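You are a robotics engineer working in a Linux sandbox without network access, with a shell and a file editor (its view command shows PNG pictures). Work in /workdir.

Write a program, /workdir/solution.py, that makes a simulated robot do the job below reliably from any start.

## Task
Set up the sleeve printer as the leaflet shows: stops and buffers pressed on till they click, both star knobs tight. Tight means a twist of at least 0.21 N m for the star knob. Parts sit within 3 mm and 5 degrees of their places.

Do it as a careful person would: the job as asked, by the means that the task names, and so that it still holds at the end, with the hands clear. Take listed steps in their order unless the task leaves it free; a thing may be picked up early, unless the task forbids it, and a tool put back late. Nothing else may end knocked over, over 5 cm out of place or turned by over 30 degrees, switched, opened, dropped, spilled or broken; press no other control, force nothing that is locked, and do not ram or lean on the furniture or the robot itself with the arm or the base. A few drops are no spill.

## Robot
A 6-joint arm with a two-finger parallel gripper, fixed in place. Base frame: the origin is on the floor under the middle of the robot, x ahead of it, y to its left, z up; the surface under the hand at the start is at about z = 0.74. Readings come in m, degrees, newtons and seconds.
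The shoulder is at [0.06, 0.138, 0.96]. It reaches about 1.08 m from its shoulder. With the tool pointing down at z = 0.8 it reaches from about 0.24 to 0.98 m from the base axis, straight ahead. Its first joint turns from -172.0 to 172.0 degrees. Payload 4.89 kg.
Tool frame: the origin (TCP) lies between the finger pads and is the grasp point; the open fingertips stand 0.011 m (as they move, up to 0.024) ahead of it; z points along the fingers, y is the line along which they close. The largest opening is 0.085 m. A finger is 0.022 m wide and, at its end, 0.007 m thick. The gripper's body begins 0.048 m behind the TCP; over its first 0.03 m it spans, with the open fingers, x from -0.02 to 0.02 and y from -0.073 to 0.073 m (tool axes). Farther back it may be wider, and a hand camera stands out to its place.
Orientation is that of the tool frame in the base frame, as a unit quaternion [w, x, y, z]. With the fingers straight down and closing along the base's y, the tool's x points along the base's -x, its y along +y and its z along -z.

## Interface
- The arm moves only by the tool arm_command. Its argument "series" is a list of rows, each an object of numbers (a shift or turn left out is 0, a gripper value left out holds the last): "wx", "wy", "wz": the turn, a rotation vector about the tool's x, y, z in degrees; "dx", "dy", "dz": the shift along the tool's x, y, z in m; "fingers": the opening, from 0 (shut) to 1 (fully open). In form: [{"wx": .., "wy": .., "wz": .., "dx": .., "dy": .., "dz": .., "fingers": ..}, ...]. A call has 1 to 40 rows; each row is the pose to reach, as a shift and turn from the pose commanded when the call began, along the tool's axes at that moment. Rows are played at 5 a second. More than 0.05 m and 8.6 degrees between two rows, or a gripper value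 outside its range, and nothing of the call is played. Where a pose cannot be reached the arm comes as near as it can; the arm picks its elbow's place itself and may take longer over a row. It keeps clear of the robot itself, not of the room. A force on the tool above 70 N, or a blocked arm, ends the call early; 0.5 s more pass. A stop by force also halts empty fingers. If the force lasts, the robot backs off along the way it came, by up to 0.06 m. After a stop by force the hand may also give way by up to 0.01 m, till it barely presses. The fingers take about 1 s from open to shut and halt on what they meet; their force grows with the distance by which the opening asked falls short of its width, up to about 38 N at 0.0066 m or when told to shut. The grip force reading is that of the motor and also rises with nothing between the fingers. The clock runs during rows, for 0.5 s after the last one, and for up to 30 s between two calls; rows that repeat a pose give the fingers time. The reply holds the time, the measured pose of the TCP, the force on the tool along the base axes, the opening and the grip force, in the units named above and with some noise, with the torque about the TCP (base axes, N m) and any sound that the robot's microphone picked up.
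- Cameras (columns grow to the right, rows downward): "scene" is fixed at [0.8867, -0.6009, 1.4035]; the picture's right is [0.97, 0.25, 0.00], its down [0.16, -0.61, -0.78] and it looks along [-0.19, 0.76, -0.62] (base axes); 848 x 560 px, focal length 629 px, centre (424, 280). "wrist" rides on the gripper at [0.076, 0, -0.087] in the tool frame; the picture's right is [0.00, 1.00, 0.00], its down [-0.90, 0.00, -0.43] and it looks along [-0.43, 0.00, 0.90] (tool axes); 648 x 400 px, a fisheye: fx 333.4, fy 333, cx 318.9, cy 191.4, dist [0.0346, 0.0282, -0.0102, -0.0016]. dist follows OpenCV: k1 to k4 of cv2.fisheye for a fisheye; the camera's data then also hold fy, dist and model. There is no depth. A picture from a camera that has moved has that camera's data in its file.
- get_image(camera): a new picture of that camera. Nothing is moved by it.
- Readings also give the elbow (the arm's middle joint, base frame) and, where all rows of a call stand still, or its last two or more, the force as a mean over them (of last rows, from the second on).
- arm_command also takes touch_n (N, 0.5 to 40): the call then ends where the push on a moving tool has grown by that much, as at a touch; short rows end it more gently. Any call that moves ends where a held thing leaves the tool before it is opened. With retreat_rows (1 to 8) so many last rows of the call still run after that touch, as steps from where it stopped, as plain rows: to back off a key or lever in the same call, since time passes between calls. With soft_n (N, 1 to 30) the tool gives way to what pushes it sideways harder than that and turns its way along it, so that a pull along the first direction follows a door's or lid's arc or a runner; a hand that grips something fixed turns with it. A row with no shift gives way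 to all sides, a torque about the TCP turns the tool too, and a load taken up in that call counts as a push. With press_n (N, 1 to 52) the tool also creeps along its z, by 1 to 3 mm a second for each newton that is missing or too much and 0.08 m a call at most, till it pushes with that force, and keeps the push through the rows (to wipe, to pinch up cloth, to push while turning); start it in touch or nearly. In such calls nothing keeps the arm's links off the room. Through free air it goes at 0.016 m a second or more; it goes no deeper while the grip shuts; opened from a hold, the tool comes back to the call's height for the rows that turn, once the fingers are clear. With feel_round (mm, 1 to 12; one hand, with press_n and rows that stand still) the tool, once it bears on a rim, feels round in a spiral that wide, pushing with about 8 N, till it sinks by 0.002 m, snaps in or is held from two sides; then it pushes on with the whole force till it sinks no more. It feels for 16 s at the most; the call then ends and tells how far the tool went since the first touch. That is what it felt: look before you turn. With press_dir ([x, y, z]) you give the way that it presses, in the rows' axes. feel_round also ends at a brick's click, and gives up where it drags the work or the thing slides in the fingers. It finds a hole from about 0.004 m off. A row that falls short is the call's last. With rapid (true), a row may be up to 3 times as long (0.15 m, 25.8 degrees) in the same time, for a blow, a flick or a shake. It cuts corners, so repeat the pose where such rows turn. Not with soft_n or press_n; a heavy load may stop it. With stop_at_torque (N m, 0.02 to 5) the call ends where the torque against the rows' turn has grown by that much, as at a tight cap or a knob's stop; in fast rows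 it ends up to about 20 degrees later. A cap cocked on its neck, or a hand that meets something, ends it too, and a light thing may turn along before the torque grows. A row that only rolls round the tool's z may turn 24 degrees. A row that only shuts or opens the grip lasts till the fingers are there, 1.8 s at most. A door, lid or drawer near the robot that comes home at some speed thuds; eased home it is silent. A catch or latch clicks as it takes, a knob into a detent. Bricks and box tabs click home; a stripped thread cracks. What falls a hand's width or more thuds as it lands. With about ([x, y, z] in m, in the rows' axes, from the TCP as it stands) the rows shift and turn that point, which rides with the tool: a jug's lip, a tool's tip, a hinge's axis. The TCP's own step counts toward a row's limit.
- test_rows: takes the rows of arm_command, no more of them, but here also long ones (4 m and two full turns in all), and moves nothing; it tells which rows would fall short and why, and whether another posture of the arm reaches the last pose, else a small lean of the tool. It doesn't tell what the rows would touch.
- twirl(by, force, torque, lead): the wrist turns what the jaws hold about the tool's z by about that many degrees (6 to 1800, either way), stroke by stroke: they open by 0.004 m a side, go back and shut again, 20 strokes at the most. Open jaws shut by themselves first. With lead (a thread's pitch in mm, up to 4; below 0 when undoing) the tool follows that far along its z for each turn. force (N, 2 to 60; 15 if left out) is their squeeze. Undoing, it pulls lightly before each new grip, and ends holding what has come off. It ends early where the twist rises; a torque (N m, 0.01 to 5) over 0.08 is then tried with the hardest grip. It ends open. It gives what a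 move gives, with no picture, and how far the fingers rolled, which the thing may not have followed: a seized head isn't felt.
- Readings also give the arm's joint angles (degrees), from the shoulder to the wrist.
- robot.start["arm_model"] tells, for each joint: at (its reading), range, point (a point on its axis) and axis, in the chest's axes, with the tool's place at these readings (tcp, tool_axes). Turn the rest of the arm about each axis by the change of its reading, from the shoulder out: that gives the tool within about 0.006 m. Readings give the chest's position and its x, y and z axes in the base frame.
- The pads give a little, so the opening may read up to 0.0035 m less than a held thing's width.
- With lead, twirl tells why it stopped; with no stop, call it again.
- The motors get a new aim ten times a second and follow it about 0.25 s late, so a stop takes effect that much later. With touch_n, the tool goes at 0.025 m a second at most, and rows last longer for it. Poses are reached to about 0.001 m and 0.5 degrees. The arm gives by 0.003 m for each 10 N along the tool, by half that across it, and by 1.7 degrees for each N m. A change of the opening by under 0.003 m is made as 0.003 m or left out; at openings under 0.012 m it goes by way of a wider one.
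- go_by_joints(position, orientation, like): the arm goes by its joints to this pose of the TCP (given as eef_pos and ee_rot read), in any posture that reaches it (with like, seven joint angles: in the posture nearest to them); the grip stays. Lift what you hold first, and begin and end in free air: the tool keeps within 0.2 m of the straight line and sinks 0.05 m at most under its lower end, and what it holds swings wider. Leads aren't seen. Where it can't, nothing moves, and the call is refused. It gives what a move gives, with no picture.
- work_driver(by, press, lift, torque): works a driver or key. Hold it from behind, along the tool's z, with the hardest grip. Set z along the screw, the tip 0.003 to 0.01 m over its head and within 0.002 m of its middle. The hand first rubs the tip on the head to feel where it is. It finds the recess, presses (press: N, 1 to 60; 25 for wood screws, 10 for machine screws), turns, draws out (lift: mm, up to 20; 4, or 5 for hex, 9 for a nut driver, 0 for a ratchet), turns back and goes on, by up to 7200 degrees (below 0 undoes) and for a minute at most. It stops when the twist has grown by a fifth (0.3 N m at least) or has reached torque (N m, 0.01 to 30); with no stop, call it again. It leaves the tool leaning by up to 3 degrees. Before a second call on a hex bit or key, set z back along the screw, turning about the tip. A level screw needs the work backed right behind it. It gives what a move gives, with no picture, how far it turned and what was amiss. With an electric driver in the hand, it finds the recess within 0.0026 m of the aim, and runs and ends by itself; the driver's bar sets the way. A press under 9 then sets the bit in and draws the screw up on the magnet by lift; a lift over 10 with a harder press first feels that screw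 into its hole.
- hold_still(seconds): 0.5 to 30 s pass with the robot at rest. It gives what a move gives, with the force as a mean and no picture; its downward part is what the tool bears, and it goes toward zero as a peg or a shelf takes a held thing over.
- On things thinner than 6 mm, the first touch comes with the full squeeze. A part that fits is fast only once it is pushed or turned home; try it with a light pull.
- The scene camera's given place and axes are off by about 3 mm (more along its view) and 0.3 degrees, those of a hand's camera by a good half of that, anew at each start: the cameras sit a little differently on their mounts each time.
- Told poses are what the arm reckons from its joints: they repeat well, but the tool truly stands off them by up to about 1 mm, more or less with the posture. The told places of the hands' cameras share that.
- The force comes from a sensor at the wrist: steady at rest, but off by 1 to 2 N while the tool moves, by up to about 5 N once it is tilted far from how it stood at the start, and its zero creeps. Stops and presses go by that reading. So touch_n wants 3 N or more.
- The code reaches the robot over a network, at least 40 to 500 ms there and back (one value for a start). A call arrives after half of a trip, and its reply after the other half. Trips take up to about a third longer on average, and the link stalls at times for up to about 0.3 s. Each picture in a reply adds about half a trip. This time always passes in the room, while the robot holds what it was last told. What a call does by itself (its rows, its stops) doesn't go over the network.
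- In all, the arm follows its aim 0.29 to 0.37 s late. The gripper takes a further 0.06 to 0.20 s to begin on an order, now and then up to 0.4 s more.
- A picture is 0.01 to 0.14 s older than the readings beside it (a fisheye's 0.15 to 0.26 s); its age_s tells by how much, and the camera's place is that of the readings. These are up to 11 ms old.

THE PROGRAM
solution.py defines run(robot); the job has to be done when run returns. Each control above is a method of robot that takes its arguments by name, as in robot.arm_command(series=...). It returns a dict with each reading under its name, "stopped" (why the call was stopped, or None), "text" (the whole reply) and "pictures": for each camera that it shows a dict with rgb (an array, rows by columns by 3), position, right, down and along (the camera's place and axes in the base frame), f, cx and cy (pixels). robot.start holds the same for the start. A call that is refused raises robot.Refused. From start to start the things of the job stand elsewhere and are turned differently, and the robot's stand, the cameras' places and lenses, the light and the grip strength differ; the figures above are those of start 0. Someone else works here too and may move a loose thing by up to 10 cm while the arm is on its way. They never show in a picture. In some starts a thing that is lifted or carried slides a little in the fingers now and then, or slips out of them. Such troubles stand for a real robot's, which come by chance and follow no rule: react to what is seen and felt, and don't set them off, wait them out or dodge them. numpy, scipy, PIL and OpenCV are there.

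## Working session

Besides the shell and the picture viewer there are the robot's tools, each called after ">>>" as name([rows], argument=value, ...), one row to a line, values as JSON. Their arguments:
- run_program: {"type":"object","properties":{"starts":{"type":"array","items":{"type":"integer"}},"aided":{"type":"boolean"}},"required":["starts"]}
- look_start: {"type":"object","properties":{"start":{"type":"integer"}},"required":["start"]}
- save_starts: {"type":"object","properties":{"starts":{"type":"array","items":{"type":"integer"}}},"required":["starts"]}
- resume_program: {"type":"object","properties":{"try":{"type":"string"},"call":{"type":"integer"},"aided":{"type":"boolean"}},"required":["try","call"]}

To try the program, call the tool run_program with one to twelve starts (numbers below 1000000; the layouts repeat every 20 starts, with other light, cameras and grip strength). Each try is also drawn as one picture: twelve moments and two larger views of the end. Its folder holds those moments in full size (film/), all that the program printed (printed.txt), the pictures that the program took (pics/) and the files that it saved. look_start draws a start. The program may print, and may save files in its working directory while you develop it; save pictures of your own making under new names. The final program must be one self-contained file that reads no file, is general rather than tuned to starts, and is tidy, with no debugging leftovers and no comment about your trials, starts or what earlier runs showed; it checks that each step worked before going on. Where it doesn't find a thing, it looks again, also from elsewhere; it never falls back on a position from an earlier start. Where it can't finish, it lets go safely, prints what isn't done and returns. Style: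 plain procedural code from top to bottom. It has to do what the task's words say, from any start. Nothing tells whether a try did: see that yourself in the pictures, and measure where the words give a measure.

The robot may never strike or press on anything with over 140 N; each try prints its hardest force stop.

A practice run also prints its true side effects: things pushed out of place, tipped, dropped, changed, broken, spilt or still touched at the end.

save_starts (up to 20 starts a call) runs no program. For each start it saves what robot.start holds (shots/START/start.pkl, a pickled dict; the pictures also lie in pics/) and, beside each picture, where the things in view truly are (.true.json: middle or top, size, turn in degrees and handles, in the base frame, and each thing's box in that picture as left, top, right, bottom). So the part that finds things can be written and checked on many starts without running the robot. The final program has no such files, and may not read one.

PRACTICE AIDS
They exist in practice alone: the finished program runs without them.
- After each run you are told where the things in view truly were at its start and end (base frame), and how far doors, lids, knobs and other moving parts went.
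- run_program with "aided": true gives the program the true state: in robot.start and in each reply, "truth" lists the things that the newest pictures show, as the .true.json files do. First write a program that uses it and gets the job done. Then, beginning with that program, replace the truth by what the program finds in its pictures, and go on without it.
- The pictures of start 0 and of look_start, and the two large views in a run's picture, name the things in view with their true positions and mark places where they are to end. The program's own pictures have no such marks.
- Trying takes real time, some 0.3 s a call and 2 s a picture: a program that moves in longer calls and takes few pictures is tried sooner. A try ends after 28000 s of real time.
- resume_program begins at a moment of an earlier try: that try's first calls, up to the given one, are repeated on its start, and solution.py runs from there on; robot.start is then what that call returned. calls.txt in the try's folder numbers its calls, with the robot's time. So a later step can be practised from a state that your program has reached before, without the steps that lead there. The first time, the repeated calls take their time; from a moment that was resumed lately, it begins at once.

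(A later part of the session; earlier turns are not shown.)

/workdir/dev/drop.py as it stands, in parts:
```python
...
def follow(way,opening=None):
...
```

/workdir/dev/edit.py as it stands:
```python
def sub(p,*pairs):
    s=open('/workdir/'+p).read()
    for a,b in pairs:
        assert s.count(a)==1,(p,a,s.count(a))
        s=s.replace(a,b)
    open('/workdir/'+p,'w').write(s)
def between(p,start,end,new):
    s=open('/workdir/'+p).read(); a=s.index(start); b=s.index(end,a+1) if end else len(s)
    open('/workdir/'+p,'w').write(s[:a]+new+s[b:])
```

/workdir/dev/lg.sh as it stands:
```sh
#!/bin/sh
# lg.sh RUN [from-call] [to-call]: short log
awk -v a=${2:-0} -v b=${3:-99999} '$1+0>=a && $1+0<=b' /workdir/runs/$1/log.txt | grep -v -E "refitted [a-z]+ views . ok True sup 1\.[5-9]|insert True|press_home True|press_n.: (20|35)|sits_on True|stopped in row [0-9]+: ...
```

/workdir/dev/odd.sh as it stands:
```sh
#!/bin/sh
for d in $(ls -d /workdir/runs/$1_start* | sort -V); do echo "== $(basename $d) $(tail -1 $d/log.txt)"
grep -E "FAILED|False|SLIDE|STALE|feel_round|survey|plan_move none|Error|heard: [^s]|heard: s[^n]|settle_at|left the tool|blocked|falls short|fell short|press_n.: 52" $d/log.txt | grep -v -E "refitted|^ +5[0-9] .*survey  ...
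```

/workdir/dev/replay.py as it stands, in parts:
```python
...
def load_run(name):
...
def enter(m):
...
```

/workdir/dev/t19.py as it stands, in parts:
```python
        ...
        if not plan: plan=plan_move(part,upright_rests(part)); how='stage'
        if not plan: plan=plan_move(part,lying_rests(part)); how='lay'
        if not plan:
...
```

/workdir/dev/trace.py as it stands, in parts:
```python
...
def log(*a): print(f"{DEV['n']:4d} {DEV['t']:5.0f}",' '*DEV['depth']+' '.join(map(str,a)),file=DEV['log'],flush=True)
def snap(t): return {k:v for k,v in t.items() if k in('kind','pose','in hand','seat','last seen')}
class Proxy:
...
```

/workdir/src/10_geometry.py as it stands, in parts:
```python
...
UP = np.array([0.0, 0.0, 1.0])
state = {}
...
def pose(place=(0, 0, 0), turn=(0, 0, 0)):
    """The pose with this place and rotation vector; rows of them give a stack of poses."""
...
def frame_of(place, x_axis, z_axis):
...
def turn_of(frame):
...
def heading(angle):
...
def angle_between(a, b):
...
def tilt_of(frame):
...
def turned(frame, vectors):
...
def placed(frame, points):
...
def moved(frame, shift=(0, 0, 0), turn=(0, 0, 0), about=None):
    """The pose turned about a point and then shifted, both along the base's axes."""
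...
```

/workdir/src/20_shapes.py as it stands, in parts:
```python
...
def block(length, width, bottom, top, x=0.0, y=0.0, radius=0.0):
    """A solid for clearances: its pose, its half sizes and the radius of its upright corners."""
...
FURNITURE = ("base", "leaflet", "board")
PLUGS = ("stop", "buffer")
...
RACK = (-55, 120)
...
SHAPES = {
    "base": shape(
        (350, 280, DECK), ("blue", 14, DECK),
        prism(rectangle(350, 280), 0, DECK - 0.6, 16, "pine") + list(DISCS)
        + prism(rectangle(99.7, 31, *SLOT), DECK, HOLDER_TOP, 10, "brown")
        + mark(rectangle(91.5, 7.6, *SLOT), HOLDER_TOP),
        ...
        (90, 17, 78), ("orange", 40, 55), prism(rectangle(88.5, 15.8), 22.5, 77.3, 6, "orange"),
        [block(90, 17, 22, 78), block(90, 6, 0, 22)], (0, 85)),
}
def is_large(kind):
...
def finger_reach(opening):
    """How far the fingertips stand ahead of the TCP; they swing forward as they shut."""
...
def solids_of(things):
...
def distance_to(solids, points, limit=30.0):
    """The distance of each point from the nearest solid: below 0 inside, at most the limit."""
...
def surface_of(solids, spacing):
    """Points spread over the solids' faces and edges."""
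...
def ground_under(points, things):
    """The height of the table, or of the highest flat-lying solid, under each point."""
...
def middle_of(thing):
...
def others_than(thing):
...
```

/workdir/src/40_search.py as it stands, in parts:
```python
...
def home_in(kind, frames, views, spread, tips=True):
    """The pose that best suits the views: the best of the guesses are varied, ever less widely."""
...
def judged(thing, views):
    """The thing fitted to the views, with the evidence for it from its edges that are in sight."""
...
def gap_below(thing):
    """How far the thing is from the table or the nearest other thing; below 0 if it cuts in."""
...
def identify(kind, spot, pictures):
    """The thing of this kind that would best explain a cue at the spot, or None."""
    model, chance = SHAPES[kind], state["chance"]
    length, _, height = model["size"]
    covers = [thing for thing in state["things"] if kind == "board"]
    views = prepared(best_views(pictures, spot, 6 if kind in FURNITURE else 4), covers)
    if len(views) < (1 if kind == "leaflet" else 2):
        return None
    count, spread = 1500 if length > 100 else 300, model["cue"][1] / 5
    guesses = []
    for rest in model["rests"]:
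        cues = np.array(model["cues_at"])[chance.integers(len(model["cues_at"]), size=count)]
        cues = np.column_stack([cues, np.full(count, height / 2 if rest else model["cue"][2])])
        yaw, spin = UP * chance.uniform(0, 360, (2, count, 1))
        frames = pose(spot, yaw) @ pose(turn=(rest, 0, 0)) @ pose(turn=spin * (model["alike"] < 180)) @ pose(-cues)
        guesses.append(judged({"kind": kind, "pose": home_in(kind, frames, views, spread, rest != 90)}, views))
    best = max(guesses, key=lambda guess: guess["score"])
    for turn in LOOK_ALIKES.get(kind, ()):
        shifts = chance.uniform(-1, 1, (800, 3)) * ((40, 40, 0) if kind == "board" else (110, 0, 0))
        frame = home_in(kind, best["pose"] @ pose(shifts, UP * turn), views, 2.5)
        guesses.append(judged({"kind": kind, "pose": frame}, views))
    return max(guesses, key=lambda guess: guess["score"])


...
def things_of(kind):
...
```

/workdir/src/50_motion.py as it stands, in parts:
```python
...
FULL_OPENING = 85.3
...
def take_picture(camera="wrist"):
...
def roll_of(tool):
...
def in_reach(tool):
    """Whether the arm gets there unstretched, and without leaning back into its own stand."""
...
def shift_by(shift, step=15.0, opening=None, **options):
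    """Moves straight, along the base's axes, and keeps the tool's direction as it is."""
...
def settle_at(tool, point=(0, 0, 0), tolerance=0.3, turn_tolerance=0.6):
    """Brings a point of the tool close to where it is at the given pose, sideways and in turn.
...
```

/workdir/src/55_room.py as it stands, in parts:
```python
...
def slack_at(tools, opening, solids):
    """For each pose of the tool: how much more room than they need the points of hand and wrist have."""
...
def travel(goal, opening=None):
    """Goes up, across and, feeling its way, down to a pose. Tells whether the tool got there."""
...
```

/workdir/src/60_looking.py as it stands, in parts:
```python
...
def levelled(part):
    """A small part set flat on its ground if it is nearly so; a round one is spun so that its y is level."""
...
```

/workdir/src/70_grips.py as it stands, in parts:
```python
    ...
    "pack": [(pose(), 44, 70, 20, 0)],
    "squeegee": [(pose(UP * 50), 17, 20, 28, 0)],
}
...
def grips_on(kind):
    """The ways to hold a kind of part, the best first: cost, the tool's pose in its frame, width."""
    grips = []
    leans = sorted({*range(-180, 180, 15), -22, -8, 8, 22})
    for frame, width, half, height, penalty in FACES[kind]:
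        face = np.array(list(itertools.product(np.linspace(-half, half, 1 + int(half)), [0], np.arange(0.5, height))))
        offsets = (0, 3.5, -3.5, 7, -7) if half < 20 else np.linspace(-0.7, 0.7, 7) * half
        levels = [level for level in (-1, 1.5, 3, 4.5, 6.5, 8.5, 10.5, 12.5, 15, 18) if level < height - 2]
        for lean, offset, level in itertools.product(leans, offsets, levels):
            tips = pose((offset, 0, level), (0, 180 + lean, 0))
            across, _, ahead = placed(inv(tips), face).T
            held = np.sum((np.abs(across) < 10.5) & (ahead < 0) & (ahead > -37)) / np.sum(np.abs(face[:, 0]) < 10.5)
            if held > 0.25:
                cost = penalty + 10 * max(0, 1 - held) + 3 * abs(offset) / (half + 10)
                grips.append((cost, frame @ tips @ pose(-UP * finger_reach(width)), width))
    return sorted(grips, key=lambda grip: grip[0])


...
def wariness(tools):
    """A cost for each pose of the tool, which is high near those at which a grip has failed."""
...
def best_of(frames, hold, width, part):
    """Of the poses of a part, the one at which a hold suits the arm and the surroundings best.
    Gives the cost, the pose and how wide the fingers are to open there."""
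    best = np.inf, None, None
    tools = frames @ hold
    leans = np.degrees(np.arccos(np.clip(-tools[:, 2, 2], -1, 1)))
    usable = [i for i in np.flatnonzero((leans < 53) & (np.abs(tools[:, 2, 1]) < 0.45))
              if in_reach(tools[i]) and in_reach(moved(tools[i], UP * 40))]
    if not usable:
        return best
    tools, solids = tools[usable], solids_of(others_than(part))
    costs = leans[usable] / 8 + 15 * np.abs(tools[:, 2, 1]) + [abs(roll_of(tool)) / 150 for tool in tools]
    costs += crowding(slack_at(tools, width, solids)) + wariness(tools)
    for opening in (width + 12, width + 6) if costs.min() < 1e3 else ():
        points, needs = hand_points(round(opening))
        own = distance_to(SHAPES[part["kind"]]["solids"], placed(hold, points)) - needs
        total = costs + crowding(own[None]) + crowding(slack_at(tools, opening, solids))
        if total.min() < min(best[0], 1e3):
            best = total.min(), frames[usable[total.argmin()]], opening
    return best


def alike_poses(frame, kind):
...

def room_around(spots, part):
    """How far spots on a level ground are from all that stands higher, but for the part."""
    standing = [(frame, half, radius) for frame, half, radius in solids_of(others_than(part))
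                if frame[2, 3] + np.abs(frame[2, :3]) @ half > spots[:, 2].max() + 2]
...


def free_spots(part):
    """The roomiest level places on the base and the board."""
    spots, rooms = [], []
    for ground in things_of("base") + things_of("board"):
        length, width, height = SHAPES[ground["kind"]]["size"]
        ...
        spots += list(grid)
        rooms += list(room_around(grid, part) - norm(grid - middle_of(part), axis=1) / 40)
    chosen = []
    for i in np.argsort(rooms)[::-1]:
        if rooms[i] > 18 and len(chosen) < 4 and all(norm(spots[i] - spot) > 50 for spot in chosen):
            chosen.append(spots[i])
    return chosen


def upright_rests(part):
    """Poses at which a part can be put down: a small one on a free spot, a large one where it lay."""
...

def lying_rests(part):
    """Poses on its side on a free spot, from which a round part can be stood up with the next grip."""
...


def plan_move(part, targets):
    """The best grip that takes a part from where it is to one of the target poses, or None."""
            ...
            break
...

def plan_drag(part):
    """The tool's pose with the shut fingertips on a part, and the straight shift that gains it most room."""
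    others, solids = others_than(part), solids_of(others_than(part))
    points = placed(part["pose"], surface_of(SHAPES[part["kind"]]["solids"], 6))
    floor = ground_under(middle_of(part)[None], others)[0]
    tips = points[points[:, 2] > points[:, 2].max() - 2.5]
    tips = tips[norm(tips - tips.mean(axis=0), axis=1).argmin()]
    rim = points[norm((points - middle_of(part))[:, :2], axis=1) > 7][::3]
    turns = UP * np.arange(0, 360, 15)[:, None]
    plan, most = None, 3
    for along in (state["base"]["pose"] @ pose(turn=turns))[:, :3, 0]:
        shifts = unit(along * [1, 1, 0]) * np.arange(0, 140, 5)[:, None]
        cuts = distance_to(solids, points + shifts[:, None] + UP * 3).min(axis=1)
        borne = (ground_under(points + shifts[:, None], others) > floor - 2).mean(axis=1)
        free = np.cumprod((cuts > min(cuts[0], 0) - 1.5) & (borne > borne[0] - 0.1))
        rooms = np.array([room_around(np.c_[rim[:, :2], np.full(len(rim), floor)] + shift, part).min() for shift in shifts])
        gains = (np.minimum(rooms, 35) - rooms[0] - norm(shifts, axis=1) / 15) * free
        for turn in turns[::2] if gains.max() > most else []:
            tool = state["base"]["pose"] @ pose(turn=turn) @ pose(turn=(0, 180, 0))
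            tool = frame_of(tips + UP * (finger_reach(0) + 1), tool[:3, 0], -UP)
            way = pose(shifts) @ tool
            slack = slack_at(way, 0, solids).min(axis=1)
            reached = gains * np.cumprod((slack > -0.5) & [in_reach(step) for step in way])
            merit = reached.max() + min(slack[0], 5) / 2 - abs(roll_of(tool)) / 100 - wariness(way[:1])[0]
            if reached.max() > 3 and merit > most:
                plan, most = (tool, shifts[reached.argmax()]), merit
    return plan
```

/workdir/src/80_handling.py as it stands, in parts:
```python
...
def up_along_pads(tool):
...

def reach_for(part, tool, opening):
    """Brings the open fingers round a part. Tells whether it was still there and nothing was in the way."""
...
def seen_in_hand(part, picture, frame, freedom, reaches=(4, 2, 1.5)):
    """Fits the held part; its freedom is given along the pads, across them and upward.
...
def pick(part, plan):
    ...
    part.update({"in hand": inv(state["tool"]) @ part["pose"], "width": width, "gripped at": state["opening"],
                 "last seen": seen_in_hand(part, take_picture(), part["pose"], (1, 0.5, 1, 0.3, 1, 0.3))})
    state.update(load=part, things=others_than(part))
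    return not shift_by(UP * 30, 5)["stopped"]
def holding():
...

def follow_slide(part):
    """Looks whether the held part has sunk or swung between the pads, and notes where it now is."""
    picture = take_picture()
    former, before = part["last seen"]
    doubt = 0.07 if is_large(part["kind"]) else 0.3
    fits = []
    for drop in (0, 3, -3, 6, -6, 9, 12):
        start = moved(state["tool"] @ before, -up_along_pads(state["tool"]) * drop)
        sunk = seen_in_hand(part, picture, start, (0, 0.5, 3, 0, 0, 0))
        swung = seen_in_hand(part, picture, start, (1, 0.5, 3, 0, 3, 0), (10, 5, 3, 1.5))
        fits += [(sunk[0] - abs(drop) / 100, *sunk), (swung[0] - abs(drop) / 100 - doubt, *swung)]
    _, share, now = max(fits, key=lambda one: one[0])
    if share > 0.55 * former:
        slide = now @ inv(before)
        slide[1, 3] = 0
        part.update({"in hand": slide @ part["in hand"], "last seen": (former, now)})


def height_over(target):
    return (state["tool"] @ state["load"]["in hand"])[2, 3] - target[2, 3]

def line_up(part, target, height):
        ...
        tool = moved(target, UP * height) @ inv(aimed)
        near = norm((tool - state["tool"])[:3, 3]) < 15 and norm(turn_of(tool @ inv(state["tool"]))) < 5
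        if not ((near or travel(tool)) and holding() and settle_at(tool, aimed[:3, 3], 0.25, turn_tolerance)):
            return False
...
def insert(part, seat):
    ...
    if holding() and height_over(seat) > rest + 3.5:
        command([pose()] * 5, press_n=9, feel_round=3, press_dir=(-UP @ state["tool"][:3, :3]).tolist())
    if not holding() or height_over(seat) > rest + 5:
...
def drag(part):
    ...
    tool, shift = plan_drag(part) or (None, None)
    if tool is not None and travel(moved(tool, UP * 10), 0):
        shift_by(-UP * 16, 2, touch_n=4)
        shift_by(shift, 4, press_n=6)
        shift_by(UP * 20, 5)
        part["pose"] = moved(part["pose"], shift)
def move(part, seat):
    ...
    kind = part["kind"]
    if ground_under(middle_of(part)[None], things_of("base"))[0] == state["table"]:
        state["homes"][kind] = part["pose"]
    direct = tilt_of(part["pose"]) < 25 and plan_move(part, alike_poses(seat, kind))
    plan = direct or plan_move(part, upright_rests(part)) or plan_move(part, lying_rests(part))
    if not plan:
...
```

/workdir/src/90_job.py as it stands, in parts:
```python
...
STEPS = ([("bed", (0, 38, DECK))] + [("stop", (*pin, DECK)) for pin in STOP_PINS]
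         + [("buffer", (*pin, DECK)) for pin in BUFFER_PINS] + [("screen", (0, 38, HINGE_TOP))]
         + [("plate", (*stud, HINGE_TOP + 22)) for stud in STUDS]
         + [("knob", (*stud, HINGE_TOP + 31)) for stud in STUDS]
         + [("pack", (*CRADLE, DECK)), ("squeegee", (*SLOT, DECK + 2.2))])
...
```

```bash
cd /workdir && grep STUCK /tmp/fz1; W=150 dev/odd.sh 018 | awk '/^== 018_start43/{skip=1} /^== 018_start44/{skip=0} !skip' | grep -v -E "FEEL|pick False|survey missing \[\]" | head -70
```

```text
4 buffer lying [-45. 173.   0.] gap 25 STUCK
14 plate up [ 22. 114.   6.] gap 5 STUCK
13 stop up [ 10. 128.   6.] gap 6 STUCK
19 buffer up [ -2. 169.   1.] gap 9 STUCK
13 plate up [-120.   61.    6.] gap 8 drag STUCK
12 plate up [ 47. 100.   6.] gap 7 STUCK
5 plate up [51. 76.  6.] gap 7 STUCK
1 knob lying [141.  99.   1.] gap 13 STUCK
6 buffer lying [ 75. 112.   6.] gap 4 STUCK
== 018_start42  917  2406 end; real 2146 cpu 94
 212 505 reach_for FAILED [ 0.2 0. -40. ][ 0.1 -0. 0.2] err [-80.9 25.1 -0.8] tilt 0.0/0 
 227 536 measure stop False [ 797.1 -295.9 754.2] tilt 0.0 err [-80.9 25.1 -0.8] tilt 0.0/0 
 295 684 SLIDE stop True [-3.3 0. 3.3] -1.8 err [ 2. 2.7 -4.3] tilt 1.8/0
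 449 1052 SLIDE screen True [ 0.9 -0. 5.2] 4.3 err [-0.7 0.2 -0.9] yaw 0.1 tilt 4.2/4
 527 1223 {} z 0.8853 F [-0.4, 0.1, 0.0] w 0.0 stopped in row 6: the held thing left the tool; the commanded pose is now the measured one
 527 1223 travel FAILED goal [774. 47.2 870.2][ -68.7 -166.3 0.3] at [813. -53. 885.3][ 68.9 166.3 -0.2] 
 527 1223 insert False [ 98.3 -43.5 50.1][ 0.1 -0. -0.1] 
 543 1255 measure plate False [ 827.1 -262.2 748.9] tilt 0.0 err [ -60.9 -268.2 4.9] yaw -82.0 tilt 0.0/0 
 635 1441 plan_move none 
 691 1572 settle_at True after 11 
 781 1940 SLIDE knob True [0. 0. 3.] 0.0 err [ 0.2 -0. -1.1] yaw 0.4 tilt 0.2/1
 831 2218 {} z 0.8022 F [-0.6, 0.4, -0.6] w 0.04 stopped in row 8: the held thing left the tool; the commanded pose is now the measured one
== 018_start44  755  2010 end; real 1880 cpu 73
 103 240 reach_for FAILED [ 0.2 -0.2 -40.2][-0.1 -0.1 -0.1] err [26.9 44.2 0.7] tilt 0.0/0 
 118 269 measure stop False [ 865.9 -142.8 755.7] tilt 0.0 err [26.9 44.2 0.7] tilt 0.0/0 
 586 1328 settle_at True after 12 
 741 1978 SLIDE squeegee True [-0. 0. -3.3] -0.0 err [-0.3 0.6 2.7] yaw -0.2 tilt 0.3/0
== 018_start47  674  1911 end; real 1792 cpu 58
 660 1878 SLIDE squeegee True [-0. 0. -2.] -0.0 err [-0.6 -0.1 1.4] yaw -0.0 tilt 0.3/1
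== 018_start49  730  2367 end; real 2106 cpu 80
 268 780 plan_move none 
 716 2327 SLIDE squeegee True [ 0. -0. -2.1] 0.0 err [-0.5 -0.2 0.8] yaw -0.0 tilt 0.3/0
== 018_start51 1011  2638 end; real 2296 cpu 91
 311 747 plan_move none 
 492 1179 SLIDE screen True [0.8 0. 5.1] 4.2 err [-0.4 0.3 -1.1] yaw 0.1 tilt 4.2/4
 597 1400 plan_move none 
 618 1448 measure knob False [825.1 100. 754.4] tilt 90.8 err [14.1 16. 0.4] yaw -4.7 tilt 90.8/90 
 665 1538 plan_move none 
 687 1590 measure knob False [810.5 83.9 754.2] tilt 90.1 err [25.5 34.9 0.2] yaw 0.3 tilt 90.1/90 
 734 1678 plan_move none 
 962 2515 travel FAILED goal [658.5 29.2 874.7][ 68.8 166.3 -0.2] at [659.2 28.9 887.4][ 68.7 166.2 -0.4] 
 962 2515 insert False [ 0.8 0.1 43.7][-0.1 -0.1 0. ] 
== 018_start53  732  1995 end; real 1876 cpu 66
 219 508 SLIDE stop True [-4. -0. 2.9] -5.1 err [ 1.9 1.4 -3.6] tilt 5.1/0
 401 940 reach_for FAILED [ -0.2 -0. -39.9][ 0. -0.1 0.1] err [-56.7 41.9 -0.3] yaw 74.1 tilt 0.0/0 
 415 967 measure plate False [792.3 20.9 749.7] tilt 0.0 err [-56.7 41.9 -0.3] yaw 74.1 tilt 0.0/0 
 464 1064 plan_move none 
 464 1064 plan_move none 
 464 1064 plan_move none 
== 018_start54  764  1988 end; real 1905 cpu 65
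 71 165 {} z 0.8821 F [0.1, 0.6, 0.3] w 0.0425 stopped in row 7: the held thing left the tool; the commanded pose is now the measured one
 71 165 travel FAILED goal [668.2 276.5 812. ][ 68.9 166.3 -0.2] at [467.7 356.3 882.1][ 78. -161.9 -0.2] 
 71 165 insert False [-251.5 -38.2 91.3][-0.2 0.4 96.5] 
 102 234 SLIDE bed True [0.3 0. 2.3] 2.4 err [-0.1 -0.4 -0.8] yaw 0.1 tilt 2.1/2
 258 576 settle_at True after 11 
 315 707 settle_at True after 9 
 414 948 SLIDE screen True [0.7 0. 4. ] 3.3 err [-0.1 -0. -0.7] yaw -0.0 tilt 3.3/3
 446 1016 reach_for FAILED [ 0.4 -0.1 -40.6][-0.2 -0. -0. ] err [-79.5 13.6 -0.1] yaw -3.2 tilt 0.0/0 
 460 1042 measure plate False [870.5 27.6 749.9] tilt 0.0 err [-79.5 13.6 -0.1] yaw -3.2 tilt 0.0/0 
 716 1886 SLIDE pack True [-0. -0. 4.2] -0.0 err [-0.4 -0. 0.1] yaw 0.1 tilt 0.1/0
 751 1958 SLIDE squeegee True [ 0. -0. -2.6] -0.0 err [ 0.2 -0.4 1.2] yaw 0.1 tilt 0.2/0
== 018_start58  962  2556 end; real 2240 cpu 112
 85 200 settle_at True after 10 
 86 200 SLIDE bed True [ 0.9 -0. 7.5] 5.6 err [ 0.3 0.8 -0.8] yaw -0.0 tilt 5.3/5
 126 291 {} z 0.8033 F [0.1, -0.8, -1.6] w 0.0 stopped in row 8: the held thing left the tool; the commanded pose is now the measured one
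 143 324 measure stop False [615.6 -73.1 755.2] tilt 1.6 err [25.6 -1.1 6.2] tilt 1.6/88 
 292 679 {} z 0.8841 F [-0.2, -0.5, -0.4] w 0.0 stopped in row 15: the held thing left the tool; the commanded pose is now the measured one
 292 679 travel FAILED goal [517.3 227.4 827.9][ 68.8 -166.3 0.1] at [540.2 184.3 884.1][-49.7 172.9 -0.4] 
 292 679 insert False [-14.4 -47.6 90.1][ -0.2 -0.1 -12.9] 
 308 711 measure stop True [ 752.6 -158.6 755.4] tilt 0.0 err [0.6 0.4 0.4] tilt 0.0/0 STALE 
 496 1173 reach_for FAILED [ 0.2 -0.1 -40.3][-0.1 -0.1 -0. ] err [23.8 57.3 0.2] tilt 0.0/0 
 511 1203 measure buffer False [689.8 -31.7 756.2] tilt 0.0 err [23.8 57.3 0.2] tilt 0.0/0 
 671 1579 SLIDE screen True [0.4 0. 2.3] 1.8 err [ 0.7 0.6 -1. ] yaw -0.0 tilt 1.9/2
 761 1772 SLIDE plate True [-0. 0. 2.2] 0.0 err [ 0.3 0.7 -0.5] yaw -0.0 tilt 0.1/0
== 018_start59  651  1898 end; real 1763 cpu 53
 596 1775 settle_at True after 9 
 637 1864 SLIDE squeegee True [ 0. 0. -1.9] -0.0 err [-0.5 0.1 0.1] yaw 0.2 tilt 0.2/0
```

```bash
cd /workdir && W=175 dev/lg.sh 018_start42 280 312; echo; W=175 dev/lg.sh 018_start53 205 235; echo; W=175 dev/lg.sh 018_start51 595 790 | grep -v -E "let_go|put_down|slide"; W=175 dev/lg.sh 018_start51 955 1011 | grep -v put_down
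```

```text
 288 669 pick True w 17.5 F [-0.1, 0.3, -0.6] off [ 0.6 0. -0.7][-0. 0.2 -0. ] first 0.67 
 295 684 SLIDE stop True [-3.3 0. 3.3] -1.8 err [ 2. 2.7 -4.3] tilt 1.8/0
 300 691 slide stop True [-0. -0. 0.] 0.0 err [ 1.7 2.6 -4.2] tilt 0.2/2
 302 702 > arm_command {'press_n': 9, 'feel_round': 3} z 0.7939 F [-0.2, 0.3, 0.6] T [-0.07, -0.02, 0.01] w 0.0175 the tool went since the first touch: [0.0024, 0.0022, -0.01]
 302 702 let_go at [ 3.4 -0.1 -2.9][-0.3 -0.3 -0. ] F [-0.2, 0.3, 0.6]

 211 494 pick True w 17.6 F [-0.7, 0.5, 0.6] off [-0.3 0. -0.4][ 0. -0. 0.] first 0.53 
 219 508 SLIDE stop True [-4. -0. 2.9] -5.1 err [ 1.9 1.4 -3.6] tilt 5.1/0
 223 516 slide stop True [ 0. 0. -0.] -0.0 err [ 1.5 2. -3.3] tilt 0.1/5
 225 526 > arm_command {'press_n': 9, 'feel_round': 3} z 0.795 F [-0.8, 0.7, 2.5] T [-0.07, -0.08, 0.02] w 0.0176 the tool went since the first touch: [0.003, 0.002, -0.0103] 
 225 526 let_go at [ 3.7 -0.2 -2.5][ 0.3 -0.6 -0. ] F [-0.8, 0.7, 2.5]

 597 1400 refitted knob views 3 ok True sup 1.21 share 0.60 n 210 col 0.69 moved 0.9 
 597 1400 measure knob True [825.1 100. 754.4] tilt 90.8 err [ 0.1 -0. 0.4] yaw -2.1 tilt 90.8/90 
 597 1400 plan_move none 
 597 1400 plan_move tip [ 0. 0. 11.5] w 34 open 46 lean 1/0 roll 40/-14 to [256.9 -51.4 22.4] 
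 604 1420 pick False w 47.9 F [-0.6, 1.4, 4.6] 
 618 1448 refitted knob views 3 ok False sup 0.86 share 0.42 n 153 col 0.48 moved 23.9 
 618 1448 measure knob False [825.1 100. 754.4] tilt 90.8 err [14.1 16. 0.4] yaw -4.7 tilt 90.8/90 
 652 1512 survey missing [] 
 665 1538 refitted knob views 3 ok True sup 1.21 share 0.64 n 214 col 0.63 moved 0.8 
 665 1538 measure knob True [810.5 83.9 754.2] tilt 90.1 err [-0.5 -0.1 0.2] yaw 0.1 tilt 90.1/90 
 665 1538 plan_move none 
 665 1538 plan_move tip [0. 0. 9.] w 34 open 46 lean 0/0 roll 34/-14 to [256.9 -51.4 22.4] 
 673 1563 pick False w 46.0 F [0.8, 1.4, 0.3] 
 687 1590 refitted knob views 3 ok False sup 0.54 share 0.43 n 237 col 0.14 moved 24.0 
 687 1590 measure knob False [810.5 83.9 754.2] tilt 90.1 err [25.5 34.9 0.2] yaw 0.3 tilt 90.1/90 
 721 1653 survey missing [] 
 734 1678 refitted knob views 3 ok True sup 1.27 share 0.67 n 235 col 0.64 moved 0.3 
 734 1678 measure knob True [784.6 49. 754.3] tilt 91.1 err [-0.4 0. 0.3] yaw -0.2 tilt 91.1/90 
 734 1678 plan_move none 
 734 1678 plan_move tip [-0. -3.5 14.5] w 34 open 46 lean 2/0 roll 31/-14 to [256.9 -51.4 22.4] 
 744 1704 pick True w 32.7 F [0.1, 1.9, -0.3] off [-0.1 0. -0. ][0. 0.3 0. ] first 0.69 
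 764 1748 refitted knob views 3 ok True sup 1.22 share 0.68 n 273 col 0.64 moved 1.5 
 764 1748 measure knob True [773.1 -38. 760.3] tilt 90.1 err [ 0.1 -0. 0.3] yaw -0.2 tilt 90.1/90 
 764 1748 plan_move tip [ 0. 0. 14.5] w 34 open 46 lean 45/45 roll -14/7 to [ 258.4 -109.9 5.3] 
 774 1776 pick True w 32.7 F [1.4, 1.1, -0.3] off [-0.3 0. 0.5][-0. -0. -0.] first 0.74 
 959 2508 pick True w 16.7 F [0.0, 1.7, -0.8] off [-0. -0. 1.][-0. 0.2 -0. ] first 0.66 
 962 2515 travel FAILED goal [658.5 29.2 874.7][ 68.8 166.3 -0.2] at [659.2 28.9 887.4][ 68.7 166.2 -0.4] 
 962 2515 insert False [ 0.8 0.1 43.7][-0.1 -0.1 0. ] 
 968 2529 let_go at [-0.2 0.3 3. ][ 0.1 -0.1 0.2] F [0.6, 1.6, 0.2]
 979 2552 refitted squeegee views 3 ok True sup 1.25 share 0.59 n 231 col 0.83 moved 17.6 
 979 2552 measure squeegee True [920.8 75.5 790.8] tilt 0.9 err [-1.2 0.5 2.8] yaw 1.1 tilt 0.9/0 
 979 2552 plan_move tip [ 9.3 0. 49. ] w 17 open 29 lean 1/0 roll 39/34 to [120. -94. 29.6] 
 987 2573 pick True w 16.7 F [0.7, 1.5, -1.0] off [ 0.2 -0. -0.3][ 0. -0.1 0. ] first 0.64 
 996 2589 slide squeegee True [-0. -0. 0.3] -0.0 err [-1.4 0.9 2.2] yaw -0.2 tilt 0.3/1
 998 2610 > arm_command {'press_n': 9, 'feel_round': 3} z 0.8452 F [-1.1, -4.1, 10.5] T [-0.28, 0.22, 0.01] w 0.0167 the tool went since the first touch: [-0.0029, 0.0024, -0.
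 998 2610 let_go at [-1.3 -0.3 2.3][ 0.1 -1.3 1.1] F [-1.1, -4.1, 10.5]
1010 2635 measure squeegee True [656.9 29.9 807.5] tilt 0.3 err [-0.1 -0.1 -1.5] yaw 0.1 tilt 0.3/0 
1010 2635 install ======== squeegee done 
1011 2638 end; real 2296 cpu 91
```

```bash
cd /workdir && awk '$1>=944 && $1<=998' runs/018_start51/log.txt | sed -E 's/ +/ /g' | cut -c1-230; grep -h "squeegee" runs/01[58]_start*/log.txt | grep -E "slide|SLIDE" | sed -E 's/ +/ /g' | cut -d' ' -f4-30 | head -24; cat dev/t14.py
```

```text
 950 2490 refitted squeegee views 3 ok True sup 1.67 share 0.77 n 231 col 1.00 moved 0.9 
 950 2490 measure squeegee True [922.1 74.4 787. ] tilt 0.3 err [-0.9 0.4 -1. ] yaw 0.0 tilt 0.3/0 
 950 2490 plan_move tip [ 0. 0. 49.] w 17 open 29 lean 0/0 roll 41/35 to [120. -94. 29.6] 
 959 2508 pick True w 16.7 F [0.0, 1.7, -0.8] off [-0. -0. 1.][-0. 0.2 -0. ] first 0.66 
 962 2515 > arm_command {'touch_n': 7} z 0.8874 F [1.0, 1.6, 1.2] T [-0.2, 0.14, 0.0] w 0.0167 stopped in row 8: the force on the tool changed by as much as was asked; the commanded pose now lies on the row's line, as far along as
 962 2515 travel FAILED goal [658.5 29.2 874.7][ 68.8 166.3 -0.2] at [659.2 28.9 887.4][ 68.7 166.2 -0.4] 
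 962 2515 insert False [ 0.8 0.1 43.7][-0.1 -0.1 0. ] 
 968 2529 > arm_command {'touch_n': 4} z 0.8468 F [0.6, 1.6, 0.2] T [-0.21, 0.03, 0.02] w 0.0167 stopped in row 6: the force on the tool changed by as much as was asked; the commanded pose now lies on the row's line, as far along 
 968 2529 let_go at [-0.2 0.3 3. ][ 0.1 -0.1 0.2] F [0.6, 1.6, 0.2]
 970 2533 put_down done 
 979 2552 refitted squeegee views 3 ok True sup 1.25 share 0.59 n 231 col 0.83 moved 17.6 
 979 2552 measure squeegee True [920.8 75.5 790.8] tilt 0.9 err [-1.2 0.5 2.8] yaw 1.1 tilt 0.9/0 
 979 2552 plan_move tip [ 9.3 0. 49. ] w 17 open 29 lean 1/0 roll 39/34 to [120. -94. 29.6] 
 987 2573 pick True w 16.7 F [0.7, 1.5, -1.0] off [ 0.2 -0. -0.3][ 0. -0.1 0. ] first 0.64 
 996 2589 slide squeegee True [-0. -0. 0.3] -0.0 err [-1.4 0.9 2.2] yaw -0.2 tilt 0.3/1
 997 2593 > arm_command {'touch_n': 5} z 0.8463 F [1.9, 1.6, 1.4] T [-0.26, 0.21, 0.0] w 0.0167 stopped in row 17: the force on the tool changed by as much as was asked; the commanded pose now lies on the row's line, as far along 
 998 2610 > arm_command {'press_n': 9, 'feel_round': 3} z 0.8452 F [-1.1, -4.1, 10.5] T [-0.28, 0.22, 0.01] w 0.0167 the tool went since the first touch: [-0.0029, 0.0024, -0.0007]
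 998 2610 let_go at [-1.3 -0.3 2.3][ 0.1 -1.3 1.1] F [-1.1, -4.1, 10.5]
slide squeegee True [ 0. -0. -0.] 0.0 err [-0.1 0. -0.3] yaw -0.0 tilt 0.3/0
slide squeegee True [ 0. -0. 0.1] 0.0 err [ 0.7 0.4 -0.7] yaw 0.2 tilt 0.3/0
slide squeegee True [ 0. 0. -0.1] 0.0 err [ 0.2 0.4 -0.6] yaw 0.2 tilt 0.2/0
SLIDE squeegee True [-0. 0. -2.] 0.0 err [-0. -0.2 1.6] yaw 0.5 tilt 0.2/0
slide squeegee True [-0. 0. 0.1] 0.0 err [ 0.2 -1.1 -0.4] yaw 0.4 tilt 0.1/0
slide squeegee True [ 0. -0. 0.1] 0.0 err [-0.6 0.7 -1.5] yaw 0.1 tilt 0.2/1
slide squeegee True [ 0. -0. 0.6] -0.0 err [ 0.2 0.4 -1.5] yaw -0.0 tilt 0.2/0
slide squeegee True [-0. 0. 0.1] -0.0 err [ 0.3 -0.7 -0.2] yaw -0.0 tilt 0.2/0
SLIDE squeegee True [-0. 0. 4.7] -0.0 err [-0.3 0.6 -1. ] yaw -0.0 tilt 0.3/0
slide squeegee True [ 0. -0. -0.1] -0.0 err [-0.7 -0.2 -1. ] yaw -0.1 tilt 0.1/0
SLIDE squeegee True [ 0. -0. -1.5] 0.0 err [-0.5 0.2 0.9] yaw -0.0 tilt 0.2/0
slide squeegee True [-0. 0. 0.3] -0.0 err [-0.7 0.6 -1.6] yaw -0.0 tilt 0.4/0
slide squeegee True [ 0. 0. -0.] 0.0 err [-0.6 0. -1.4] yaw 0.3 tilt 0.2/0
SLIDE squeegee True [-0. 0. -3.3] -0.0 err [-0.3 0.6 2.7] yaw -0.2 tilt 0.3/0
SLIDE squeegee True [-0. 0. -2.] -0.0 err [-0.6 -0.1 1.4] yaw -0.0 tilt 0.3/1
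SLIDE squeegee True [ 0. -0. -2.1] 0.0 err [-0.5 -0.2 0.8] yaw -0.0 tilt 0.3/0
slide squeegee True [-0. -0. 0.3] -0.0 err [-1.4 0.9 2.2] yaw -0.2 tilt 0.3/1
slide squeegee True [0. 0. 0.7] -0.0 err [-0.2 -0.4 0.6] yaw -0.2 tilt 0.1/1
SLIDE squeegee True [ 0. -0. -2.6] -0.0 err [ 0.2 -0.4 1.2] yaw 0.1 tilt 0.2/0
slide squeegee True [-0. -0. -0.2] 0.0 err [ 0.9 0.4 -0.9] yaw 0.1 tilt 0.3/0
SLIDE squeegee True [ 0. 0. -1.9] -0.0 err [-0.5 0.1 0.1] yaw 0.2 tilt 0.2/0
exec(open('/workdir/dev/replay.py').read())
for r in sys.argv[1:]:
  M=load_run(r)
  for i,m in enumerate(M):
    if m['label'].startswith('follow_slide') and M[i-1]['label'].startswith('pick'):
        enter(m); p=dict(m['load'])
        Q=pic(m); take_picture=lambda:Q; a=p['in hand']; f=p['last seen'][0]; ok=follow_slide(p)
        s=seen_in_hand(p,Q,state['tool']@p['last seen'][1],(0,0,0,0,0,0),(1.5,))[0]
        d=(p['in hand']-a)[:3,3]; w=turn_of(p['in hand']@inv(a))[1].round(1)
        T=[t for t in from_truth(m['truth']) if t['kind']==p['kind']]; e=min([middle_of(dict(p,pose=state['tool']@p['in hand']))-middle_of(t) for t in T],key=norm,default=0)
        if not ok or norm(d)>1 or abs(w)>.3 or s<.65*f or norm(e)>2: print(r[4:],m['n'],p['kind'],ok,f"{f:.2f} {s:.2f}",d,w,'err',e)
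```

```bash
cd /workdir
python3 - <<'E'
exec(open('/workdir/dev/edit.py').read())
between('src/70_grips.py','def room_around(spots, part):','def free_spots(part):','''def standing_over(height, part):
    """The solids, but for the part's, that rise clearly above a height."""
    return [(frame, half, radius) for frame, half, radius in solids_of(others_than(part))
            if frame[2, 3] + np.abs(frame[2, :3]) @ half > height + 2]


''')
sub('src/70_grips.py',
('''        rooms += list(room_around(grid, part) - norm(grid - middle_of(part), axis=1) / 40)
''','''        room = distance_to(standing_over(grid[:, 2].max(), part), grid + UP * 5, 55 + size / 2)
        rooms += list(room - size / 2 - norm(grid - middle_of(part), axis=1) / 40)
'''),
('''    spots, rooms = [], []
''','''    size, spots, rooms = SHAPES[part["kind"]]["size"][0], [], []
'''),
("if rooms[i] > 18 and","if rooms[i] > 5 and"),
('''"squeegee": [(pose(UP * 50), 17, 20, 28, 0)],''','''"squeegee": [(pose(UP * 50), 17, 44, 28, 0), (pose((0, 3, 39), (90, 0, 0)), 78, 44, 6, 6)],'''),
('''            held = np.sum((np.abs(across) < 10.5) & (ahead < 0) & (ahead > -37)) / np.sum(np.abs(face[:, 0]) < 10.5)
''','''            covered = np.clip(-ahead / 2 - 0.25, 0, 1) * (np.abs(across) < 10.5) * (ahead > -37)
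            held = covered.sum() / np.sum(np.abs(face[:, 0]) < 10.5)
'''),
("    for opening in (width + 12, width + 6) if costs.min() < 1e3 else ():","    for opening in (min(width + 12, FULL_OPENING), width + 6) if costs.min() < 1e3 else ():"),
)
between('src/70_grips.py','def lying_rests(part):','def plan_move(','''def sideways_rests(part):
    """Poses on its side on a free spot, from which a part can be stood up with the next grip."""
    kind, solids, rests = part["kind"], solids_of(others_than(part)), []
    length, width, height = SHAPES[kind]["size"]
    for spot, turn in itertools.product(free_spots(part) if len(SHAPES[kind]["rests"]) > 1 else [], range(0, 360, 30)):
        middle = pose(spot + UP * length / 2, UP * turn)
        tool = middle @ pose(turn=(0, 225, 0)) @ pose(-UP * (finger_reach(width) + 4), (0, 0, 180))
        if in_reach(tool) and slack_at(tool[None], width + 12, solids).min() > 0:
            rests += [middle @ pose(turn=(0, 90, 0)) @ pose(-UP * height / 2, UP * spin)
                      for spin in range(0, 360, 90 if length < 50 else 180)]
    return np.array(rests)


''')
between('src/70_grips.py','def plan_drag(part):',None,'''def plan_drag(part):
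    """The tool's pose with the shut fingertips on a part, and the straight shift that gains it most room."""
    others, middle = others_than(part), middle_of(part)
    points = placed(part["pose"], surface_of(SHAPES[part["kind"]]["solids"], 6))
    aside = norm((points - middle)[:, :2], axis=1)
    standing = standing_over(points[aside < 8, 2].min(), part)
    floor = ground_under(middle[None], others)[0]
    top = points[(aside + 1e3 * (points[:, 2] < middle[2] + 3)).argmin()].copy()
    top[2] = points[norm((points - top)[:, :2], axis=1) < 10, 2].max()
    headings = [heading(turn_of(state["base"]["pose"])[2] + turn) for turn in range(0, 360, 15)]
    tools = [frame_of(top + UP * (1 + lean / 5), along, -UP) @ pose(turn=(0, lean, 0)) @ pose(-UP * finger_reach(0))
             for lean in (0, 25) for along in headings[::2]]
    plan, most = None, 0
    for along in headings:
        shifts = along * np.arange(0, 140, 5)[:, None]
        rooms = distance_to(standing, points + shifts[:, None], 35).min(axis=1)
        borne = (ground_under(points + shifts[:, None], others) > floor - 2).mean(axis=1)
        free = np.cumprod((rooms > min(rooms[0], 0) - 1.5) & (borne > borne[0] - 0.1))
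        gains = (rooms - rooms[0] - norm(shifts, axis=1) / 15) * free
        for tool in tools if gains.max() > max(3, most) else []:
            way = pose(shifts[:gains.argmax() + 1]) @ tool
            slack = slack_at(way, 0, solids_of(others)).min(axis=1)
            reached = gains[:len(way)] * np.cumprod((slack > -0.5) & [in_reach(step) for step in way])
            cost = angle_between(tool[:3, 2], -UP) / 5 + abs(roll_of(tool)) / 100 + max(0, 5 - slack[0]) / 2
            merit = reached.max() / (1 + (cost + wariness(way[:1])[0]) / 5)
            if reached.max() > 3 and merit > most:
                plan, most = (tool, shifts[reached.argmax()]), merit
    return plan


''')
sub('src/80_handling.py',
('''        shift_by(shift, 4, press_n=6)
''','''        shift_by(shift, 4, press_n=16 if part["kind"] == "screen" else 6, press_dir=downward())
'''),
('''    if tool is not None and travel(moved(tool, UP * 10), 0):
''','''    if tool is not None and travel(moved(tool, UP * 10), 0):
        state["misses"].append(tool)
'''),
('''press_dir=(-UP @ state["tool"][:3, :3]).tolist())''','''press_dir=downward())'''),
('''def reach_for(''','''def downward():
    return (-UP @ state["tool"][:3, :3]).tolist()


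def reach_for('''),
("plan_move(part, lying_rests(part))","plan_move(part, sideways_rests(part))"),
('''    if ground_under(middle_of(part)[None], things_of("base"))[0] == state["table"]:
        state["homes"][kind] = part["pose"]
''','''    if ground_under(middle_of(part)[None], things_of("base"))[0] == state["table"] and tilt_of(part["pose"]) < 15:
        state["homes"][kind] = part["pose"]
'''),
('''                 "last seen": seen_in_hand(part, take_picture(), part["pose"], (1, 0.5, 1, 0.3, 1, 0.3))})
''','''                 "first seen": seen_in_hand(part, take_picture(), part["pose"], (1, 0.5, 1, 0.3, 1, 0.3))})
    part["first in hand"] = part["in hand"]
'''),
('''        if not ((near or travel(tool)) and holding() and settle_at(tool, aimed[:3, 3], 0.25, turn_tolerance)):''',
 '''        there = follow([tool]) if near else travel(tool)
        if not (there and holding() and settle_at(tool, aimed[:3, 3], 0.25, turn_tolerance)):'''),
('''[:3, 3]) < 15 and norm(turn_of(tool @ inv(state["tool"]))) < 5''','''[:3, 3]) < 20 and norm(turn_of(tool @ inv(state["tool"]))) < 12'''),
)
between('src/80_handling.py','def follow_slide(part):','def height_over(','''def follow_slide(part):
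    """Looks whether the held part has sunk or swung between the pads, and notes where it now is."""
    picture, up = take_picture(), up_along_pads(state["tool"])
    former, first = part["first seen"]
    fits = []
    for drop in range(0, 13, 3):
        start = moved(state["tool"] @ first, -up * drop)
        share, now = seen_in_hand(part, picture, start, (0, 0.5, 3, 0, 0, 0))
        fits.append((share - drop / 100, share, now))
        if is_large(part["kind"]):
            share, now = seen_in_hand(part, picture, start, (1, 0.5, 3, 0, 3, 0), (10, 5, 3, 1.5))
            fits.append((share - drop / 100 - 0.07, share, now))
    _, share, now = max(fits, key=lambda one: one[0])
    slide = now @ inv(first)
    slide[1, 3] = 0
    if share > 0.55 * former and turned(state["tool"], (now - first)[:3, 3]) @ up < 1:
        part["in hand"] = slide @ part["first in hand"]


''')
sub('src/40_search.py',
('''        guesses.append(judged({"kind": kind, "pose": home_in(kind, frames, views, spread, rest != 90)}, views))
''','''        if rest and kind not in FURNITURE:
            lowest = placed(frames[0], surface_of(model["solids"], 8))[:, 2].min()
            frames[:, 2, 3] += ground_under(spot[None], state["things"])[0] - lowest
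        guesses.append(judged({"kind": kind, "pose": home_in(kind, frames, views, spread, rest != 90)}, views))
'''))
sub('src/20_shapes.py',("block(90, 6, 0, 22)], (0, 85)),","block(90, 6, 0, 22)], (0, 90, 65)),"))
E
sed -i "s/'last seen'/'first seen'/g; s/'in hand','seat'/'in hand','first in hand','seat'/" dev/trace.py; sed -i 's/lying_rests/sideways_rests/g' dev/t18.py dev/t19.py
cat > /tmp/a.py <<'E'
exec(open('/workdir/dev/replay.py').read())
def attempt(part,seat,tag):
    kind=part['kind']; hist=[]; t0=time.time()
    for i in range(7):
        plan=tilt_of(part['pose'])<25 and plan_move(part,alike_poses(seat,kind)); how='seat'
        if not plan: plan=plan_move(part,upright_rests(part)); how='stage'
        if not plan: plan=plan_move(part,sideways_rests(part)); how='lay'
        if not plan:
            d=plan_drag(part); hist.append(f"drag{turned(inv(state['base']['pose']),d[1])[:2].round()}L{angle_between(d[0][:3,2],-UP):.0f}" if d else 'STUCK')
            if not d: break
            part['pose']=moved(part['pose'],d[1]); continue
        G=plan['hold']; lean=lambda F:angle_between((F@G)[:3,2],-UP)
        hist.append(how+f"(w{plan['width']} {placed(G,UP*finger_reach(plan['width'])).round()} {lean(plan['source']):.0f}/{lean(plan['target']):.0f})"); part['pose']=levelled(dict(part,pose=plan['target']))
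        if how=='seat': break
    print(tag,' '.join(hist),f'{time.time()-t0:.0f}s',flush=True)
M=load_run('018_start43'); enter(M[-1]); B=state['base']['pose']
attempt(things_of('bed')[0],B@pose(STEPS[0][1]),'bed43')
g=np.random.default_rng(0)
for r in('018_start44','018_start58','018_start59'):
  M=load_run(r); m=[m for m in M if m['label'].startswith('measure squeegee')][1]
  for n in range(4):
    enter(m); B=state['base']['pose']; p=things_of('squeegee')[0]; state['homes']['squeegee']=p['pose']
    while 1:
        c=placed(things_of('board')[0]['pose'],[*(RACK+g.uniform(-1,1,2)*[100,100]),0]); c[2]=ground_under(c[None],things_of('board'))[0]
        p['pose']=pose(c+UP*8.5,UP*g.uniform(0,360))@pose(turn=(90,0,0))@pose(-UP*45)
        if gap_below(p)>-.5: break
    attempt(p,B@pose(STEPS[-1][1]),r[4:]+str(placed(inv(things_of('board')[0]['pose']),c).round()))
E
python3 /tmp/a.py
```

```text
bed43 STUCK 3s
start44[-152.  183.    1.] drag[-0. 25.]L0 STUCK 3s
start44[16. 27.  6.] lay(w78 [10.  0. 39.] 45/45) stage(w17 [ 0.  0. 54.] 45/45) seat(w17 [ 0.  0. 49.] 1/0) 5s
start44[-88.  50.   6.] drag[ 23. -39.]L0 STUCK 3s
start44[-115.  208.    1.] drag[61. 35.]L25 STUCK 2s
start58[-67. 211.   1.] drag[35. 35.]L0 drag[13.  8.]L25 STUCK 3s
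start58[31. 43.  6.] lay(w78 [ 0.  0. 39.] 45/45) stage(w17 [ 0.  0. 54.] 45/45) seat(w17 [ 0.  0. 49.] 1/0) 6s
start58[ 30. 214.   1.] drag[-9. 34.]L25 STUCK 2s
start58[ 18. 216.   1.] drag[-0. 25.]L25 STUCK 1s
start59[-125.  215.    1.] drag[29.  8.]L0 drag[13.  7.]L25 STUCK 4s
start59[  5. 205.   1.] drag[-14.  53.]L25 STUCK 2s
start59[37. 94.  6.] lay(w78 [21.  0. 39.] 45/45) stage(w17 [ 0.  0. 54.] 45/44) seat(w17 [ 0.  0. 49.] 1/0) 4s
start59[34. 45.  6.] drag[ -6. -24.]L0 STUCK 3s
```

```bash
cd /workdir && python3 - <<'E'
exec(open('/workdir/dev/edit.py').read())
sub('src/70_grips.py',("standing_over(points[aside < 8, 2].min(), part)","standing_over(points[(2 * aside + points[:, 2]).argmin(), 2], part)"))
between('src/70_grips.py','def sideways_rests(part):','def plan_move(','''def lying_rests(part, tip, spins, width):
    """Poses on a free spot, tipped over by a rotation vector and spun about the part's axis, with
    room for a grip of this width that leans by 45 degrees and so can give the part a quarter turn."""
    size, solids, rests = SHAPES[part["kind"]]["size"], solids_of(others_than(part)), []
    level = abs(turned(pose(turn=tip), size)[2]) / 2
    for spot, turn in itertools.product(free_spots(part), range(0, 360, 30)):
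        middle = pose(spot + UP * level, UP * turn)
        tool = middle @ pose(turn=(0, 225, 0)) @ pose(-UP * (finger_reach(width) + 4), (0, 0, 180))
        if in_reach(tool) and slack_at(tool[None], width + 6, solids).min() > 0:
            rests += [middle @ pose(turn=tip) @ pose(-UP * size[2] / 2, UP * spin) for spin in spins]
    return np.array(rests)


def stages_of(part):
    """The sets of poses by way of which a part can get to its seat, the one nearest to it first."""
    yield upright_rests(part)
    if part["kind"] == "squeegee":
        yield lying_rests(part, (0, 90, 0), (0, 180), 17)
        yield lying_rests(part, (90, 0, 0), (0, 180), 78)
    elif part["kind"] in PLUGS + ("knob",):
        yield lying_rests(part, (0, 90, 0), (0, 90, 180, 270), SHAPES[part["kind"]]["size"][0])


''')
sub('src/80_handling.py',('''    plan = direct or plan_move(part, upright_rests(part)) or plan_move(part, sideways_rests(part))
''','''    plan = direct or next(filter(None, (plan_move(part, rests) for rests in stages_of(part))), None)
'''))
E
cat > dev/att.py <<'E'
exec(open('/workdir/dev/replay.py').read())
def attempt(part,seat,tag,short=False):
    kind=part['kind']; hist=[]; t0=time.time()
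    for i in range(8):
        plan=tilt_of(part['pose'])<25 and plan_move(part,alike_poses(seat,kind)); how='seat'
        if not plan:
            for how,rests in zip(('stage','lay','flat'),stages_of(part)):
                plan=plan_move(part,rests)
                if plan: break
        if not plan:
            d=plan_drag(part); hist.append(("drag" if short else f"drag{turned(inv(state['base']['pose']),d[1])[:2].round()}L{angle_between(d[0][:3,2],-UP):.0f}") if d else 'STUCK')
            if not d: break
            part['pose']=moved(part['pose'],d[1]); continue
        G=plan['hold']; lean=lambda F:angle_between((F@G)[:3,2],-UP)
        hist.append(how+('' if short else f"(w{plan['width']} {placed(G,UP*finger_reach(plan['width'])).round()} {lean(plan['source']):.0f}/{lean(plan['target']):.0f})")); part['pose']=levelled(dict(part,pose=plan['target']))
        if how=='seat': break
    print(tag,' '.join(hist),f'{time.time()-t0:.0f}s',flush=True)
E
cat > /tmp/a.py <<'E'
exec(open('/workdir/dev/att.py').read())
M=load_run('018_start43'); enter(M[-1]); B=state['base']['pose']
attempt(things_of('bed')[0],B@pose(STEPS[0][1]),'bed43')
g=np.random.default_rng(0)
for r in('018_start44','018_start58','018_start59','018_start42'):
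  M=load_run(r); m=[m for m in M if m['label'].startswith('measure squeegee')][1]
  for n in range(6):
    enter(m); B=state['base']['pose']; p=things_of('squeegee')[0]; state['homes']['squeegee']=p['pose']
    while 1:
        c=placed(things_of('board')[0]['pose'],[*(RACK+g.uniform(-1,1,2)*[100,100]),0]) if n<4 else placed(B,g.uniform(-1,1,3)*[170,130,0]); c[2]=ground_under(c[None],others_than(p))[0]
        p['pose']=pose(c+UP*8.5,UP*g.uniform(0,360))@pose(turn=(90,0,0))@pose(-UP*45)
        if gap_below(p)>-.5: break
    attempt(p,B@pose(STEPS[-1][1]),r[4:]+str(placed(inv(things_of('board')[0]['pose'] if n<4 else B),c).round()),True)
E
python3 /tmp/a.py
```

```text
bed43 drag[ -6. -24.]L0 seat(w56 [-48.   0.   4.] 22/0) 5s
start44[-152.  183.    1.] flat lay stage seat 5s
start44[16. 27.  6.] lay stage seat 5s
start44[-88.  50.   6.] flat lay stage seat 5s
start44[-115.  208.    1.] flat lay stage seat 4s
start44[-134.   34.   69.] lay stage seat 5s
start44[ 13. -15.  69.] lay stage seat 5s
start58[-11.  23.   6.] lay stage seat 6s
start58[13. 33.  6.] lay stage seat 5s
start58[-69. 213.   1.] flat lay stage seat 7s
start58[15. 49.  6.] flat lay stage seat 7s
start58[-113.  -27.   69.] lay stage seat 6s
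start58[ -9. 107.  70.] lay stage seat 7s
start59[ 3. 39.  6.] lay stage seat 4s
start59[43. 57.  6.] drag STUCK 1s
start59[-142.  187.    1.] flat lay stage seat 3s
start59[-90. 219.   1.] flat lay stage seat 3s
start59[ -5. -20.  70.] lay stage seat 5s
start59[  14. -101.   47.] lay stage seat 5s
start42[-41.  39.   6.] flat lay stage seat 4s
start42[-85.  54.   6.] flat lay stage seat 5s
start42[34. 60.  6.] lay stage seat 4s
start42[-43.  22.   6.] lay stage seat 6s
start42[-16. -28.  70.] lay stage seat 7s
start42[  7. -19.  70.] lay stage seat 6s
```

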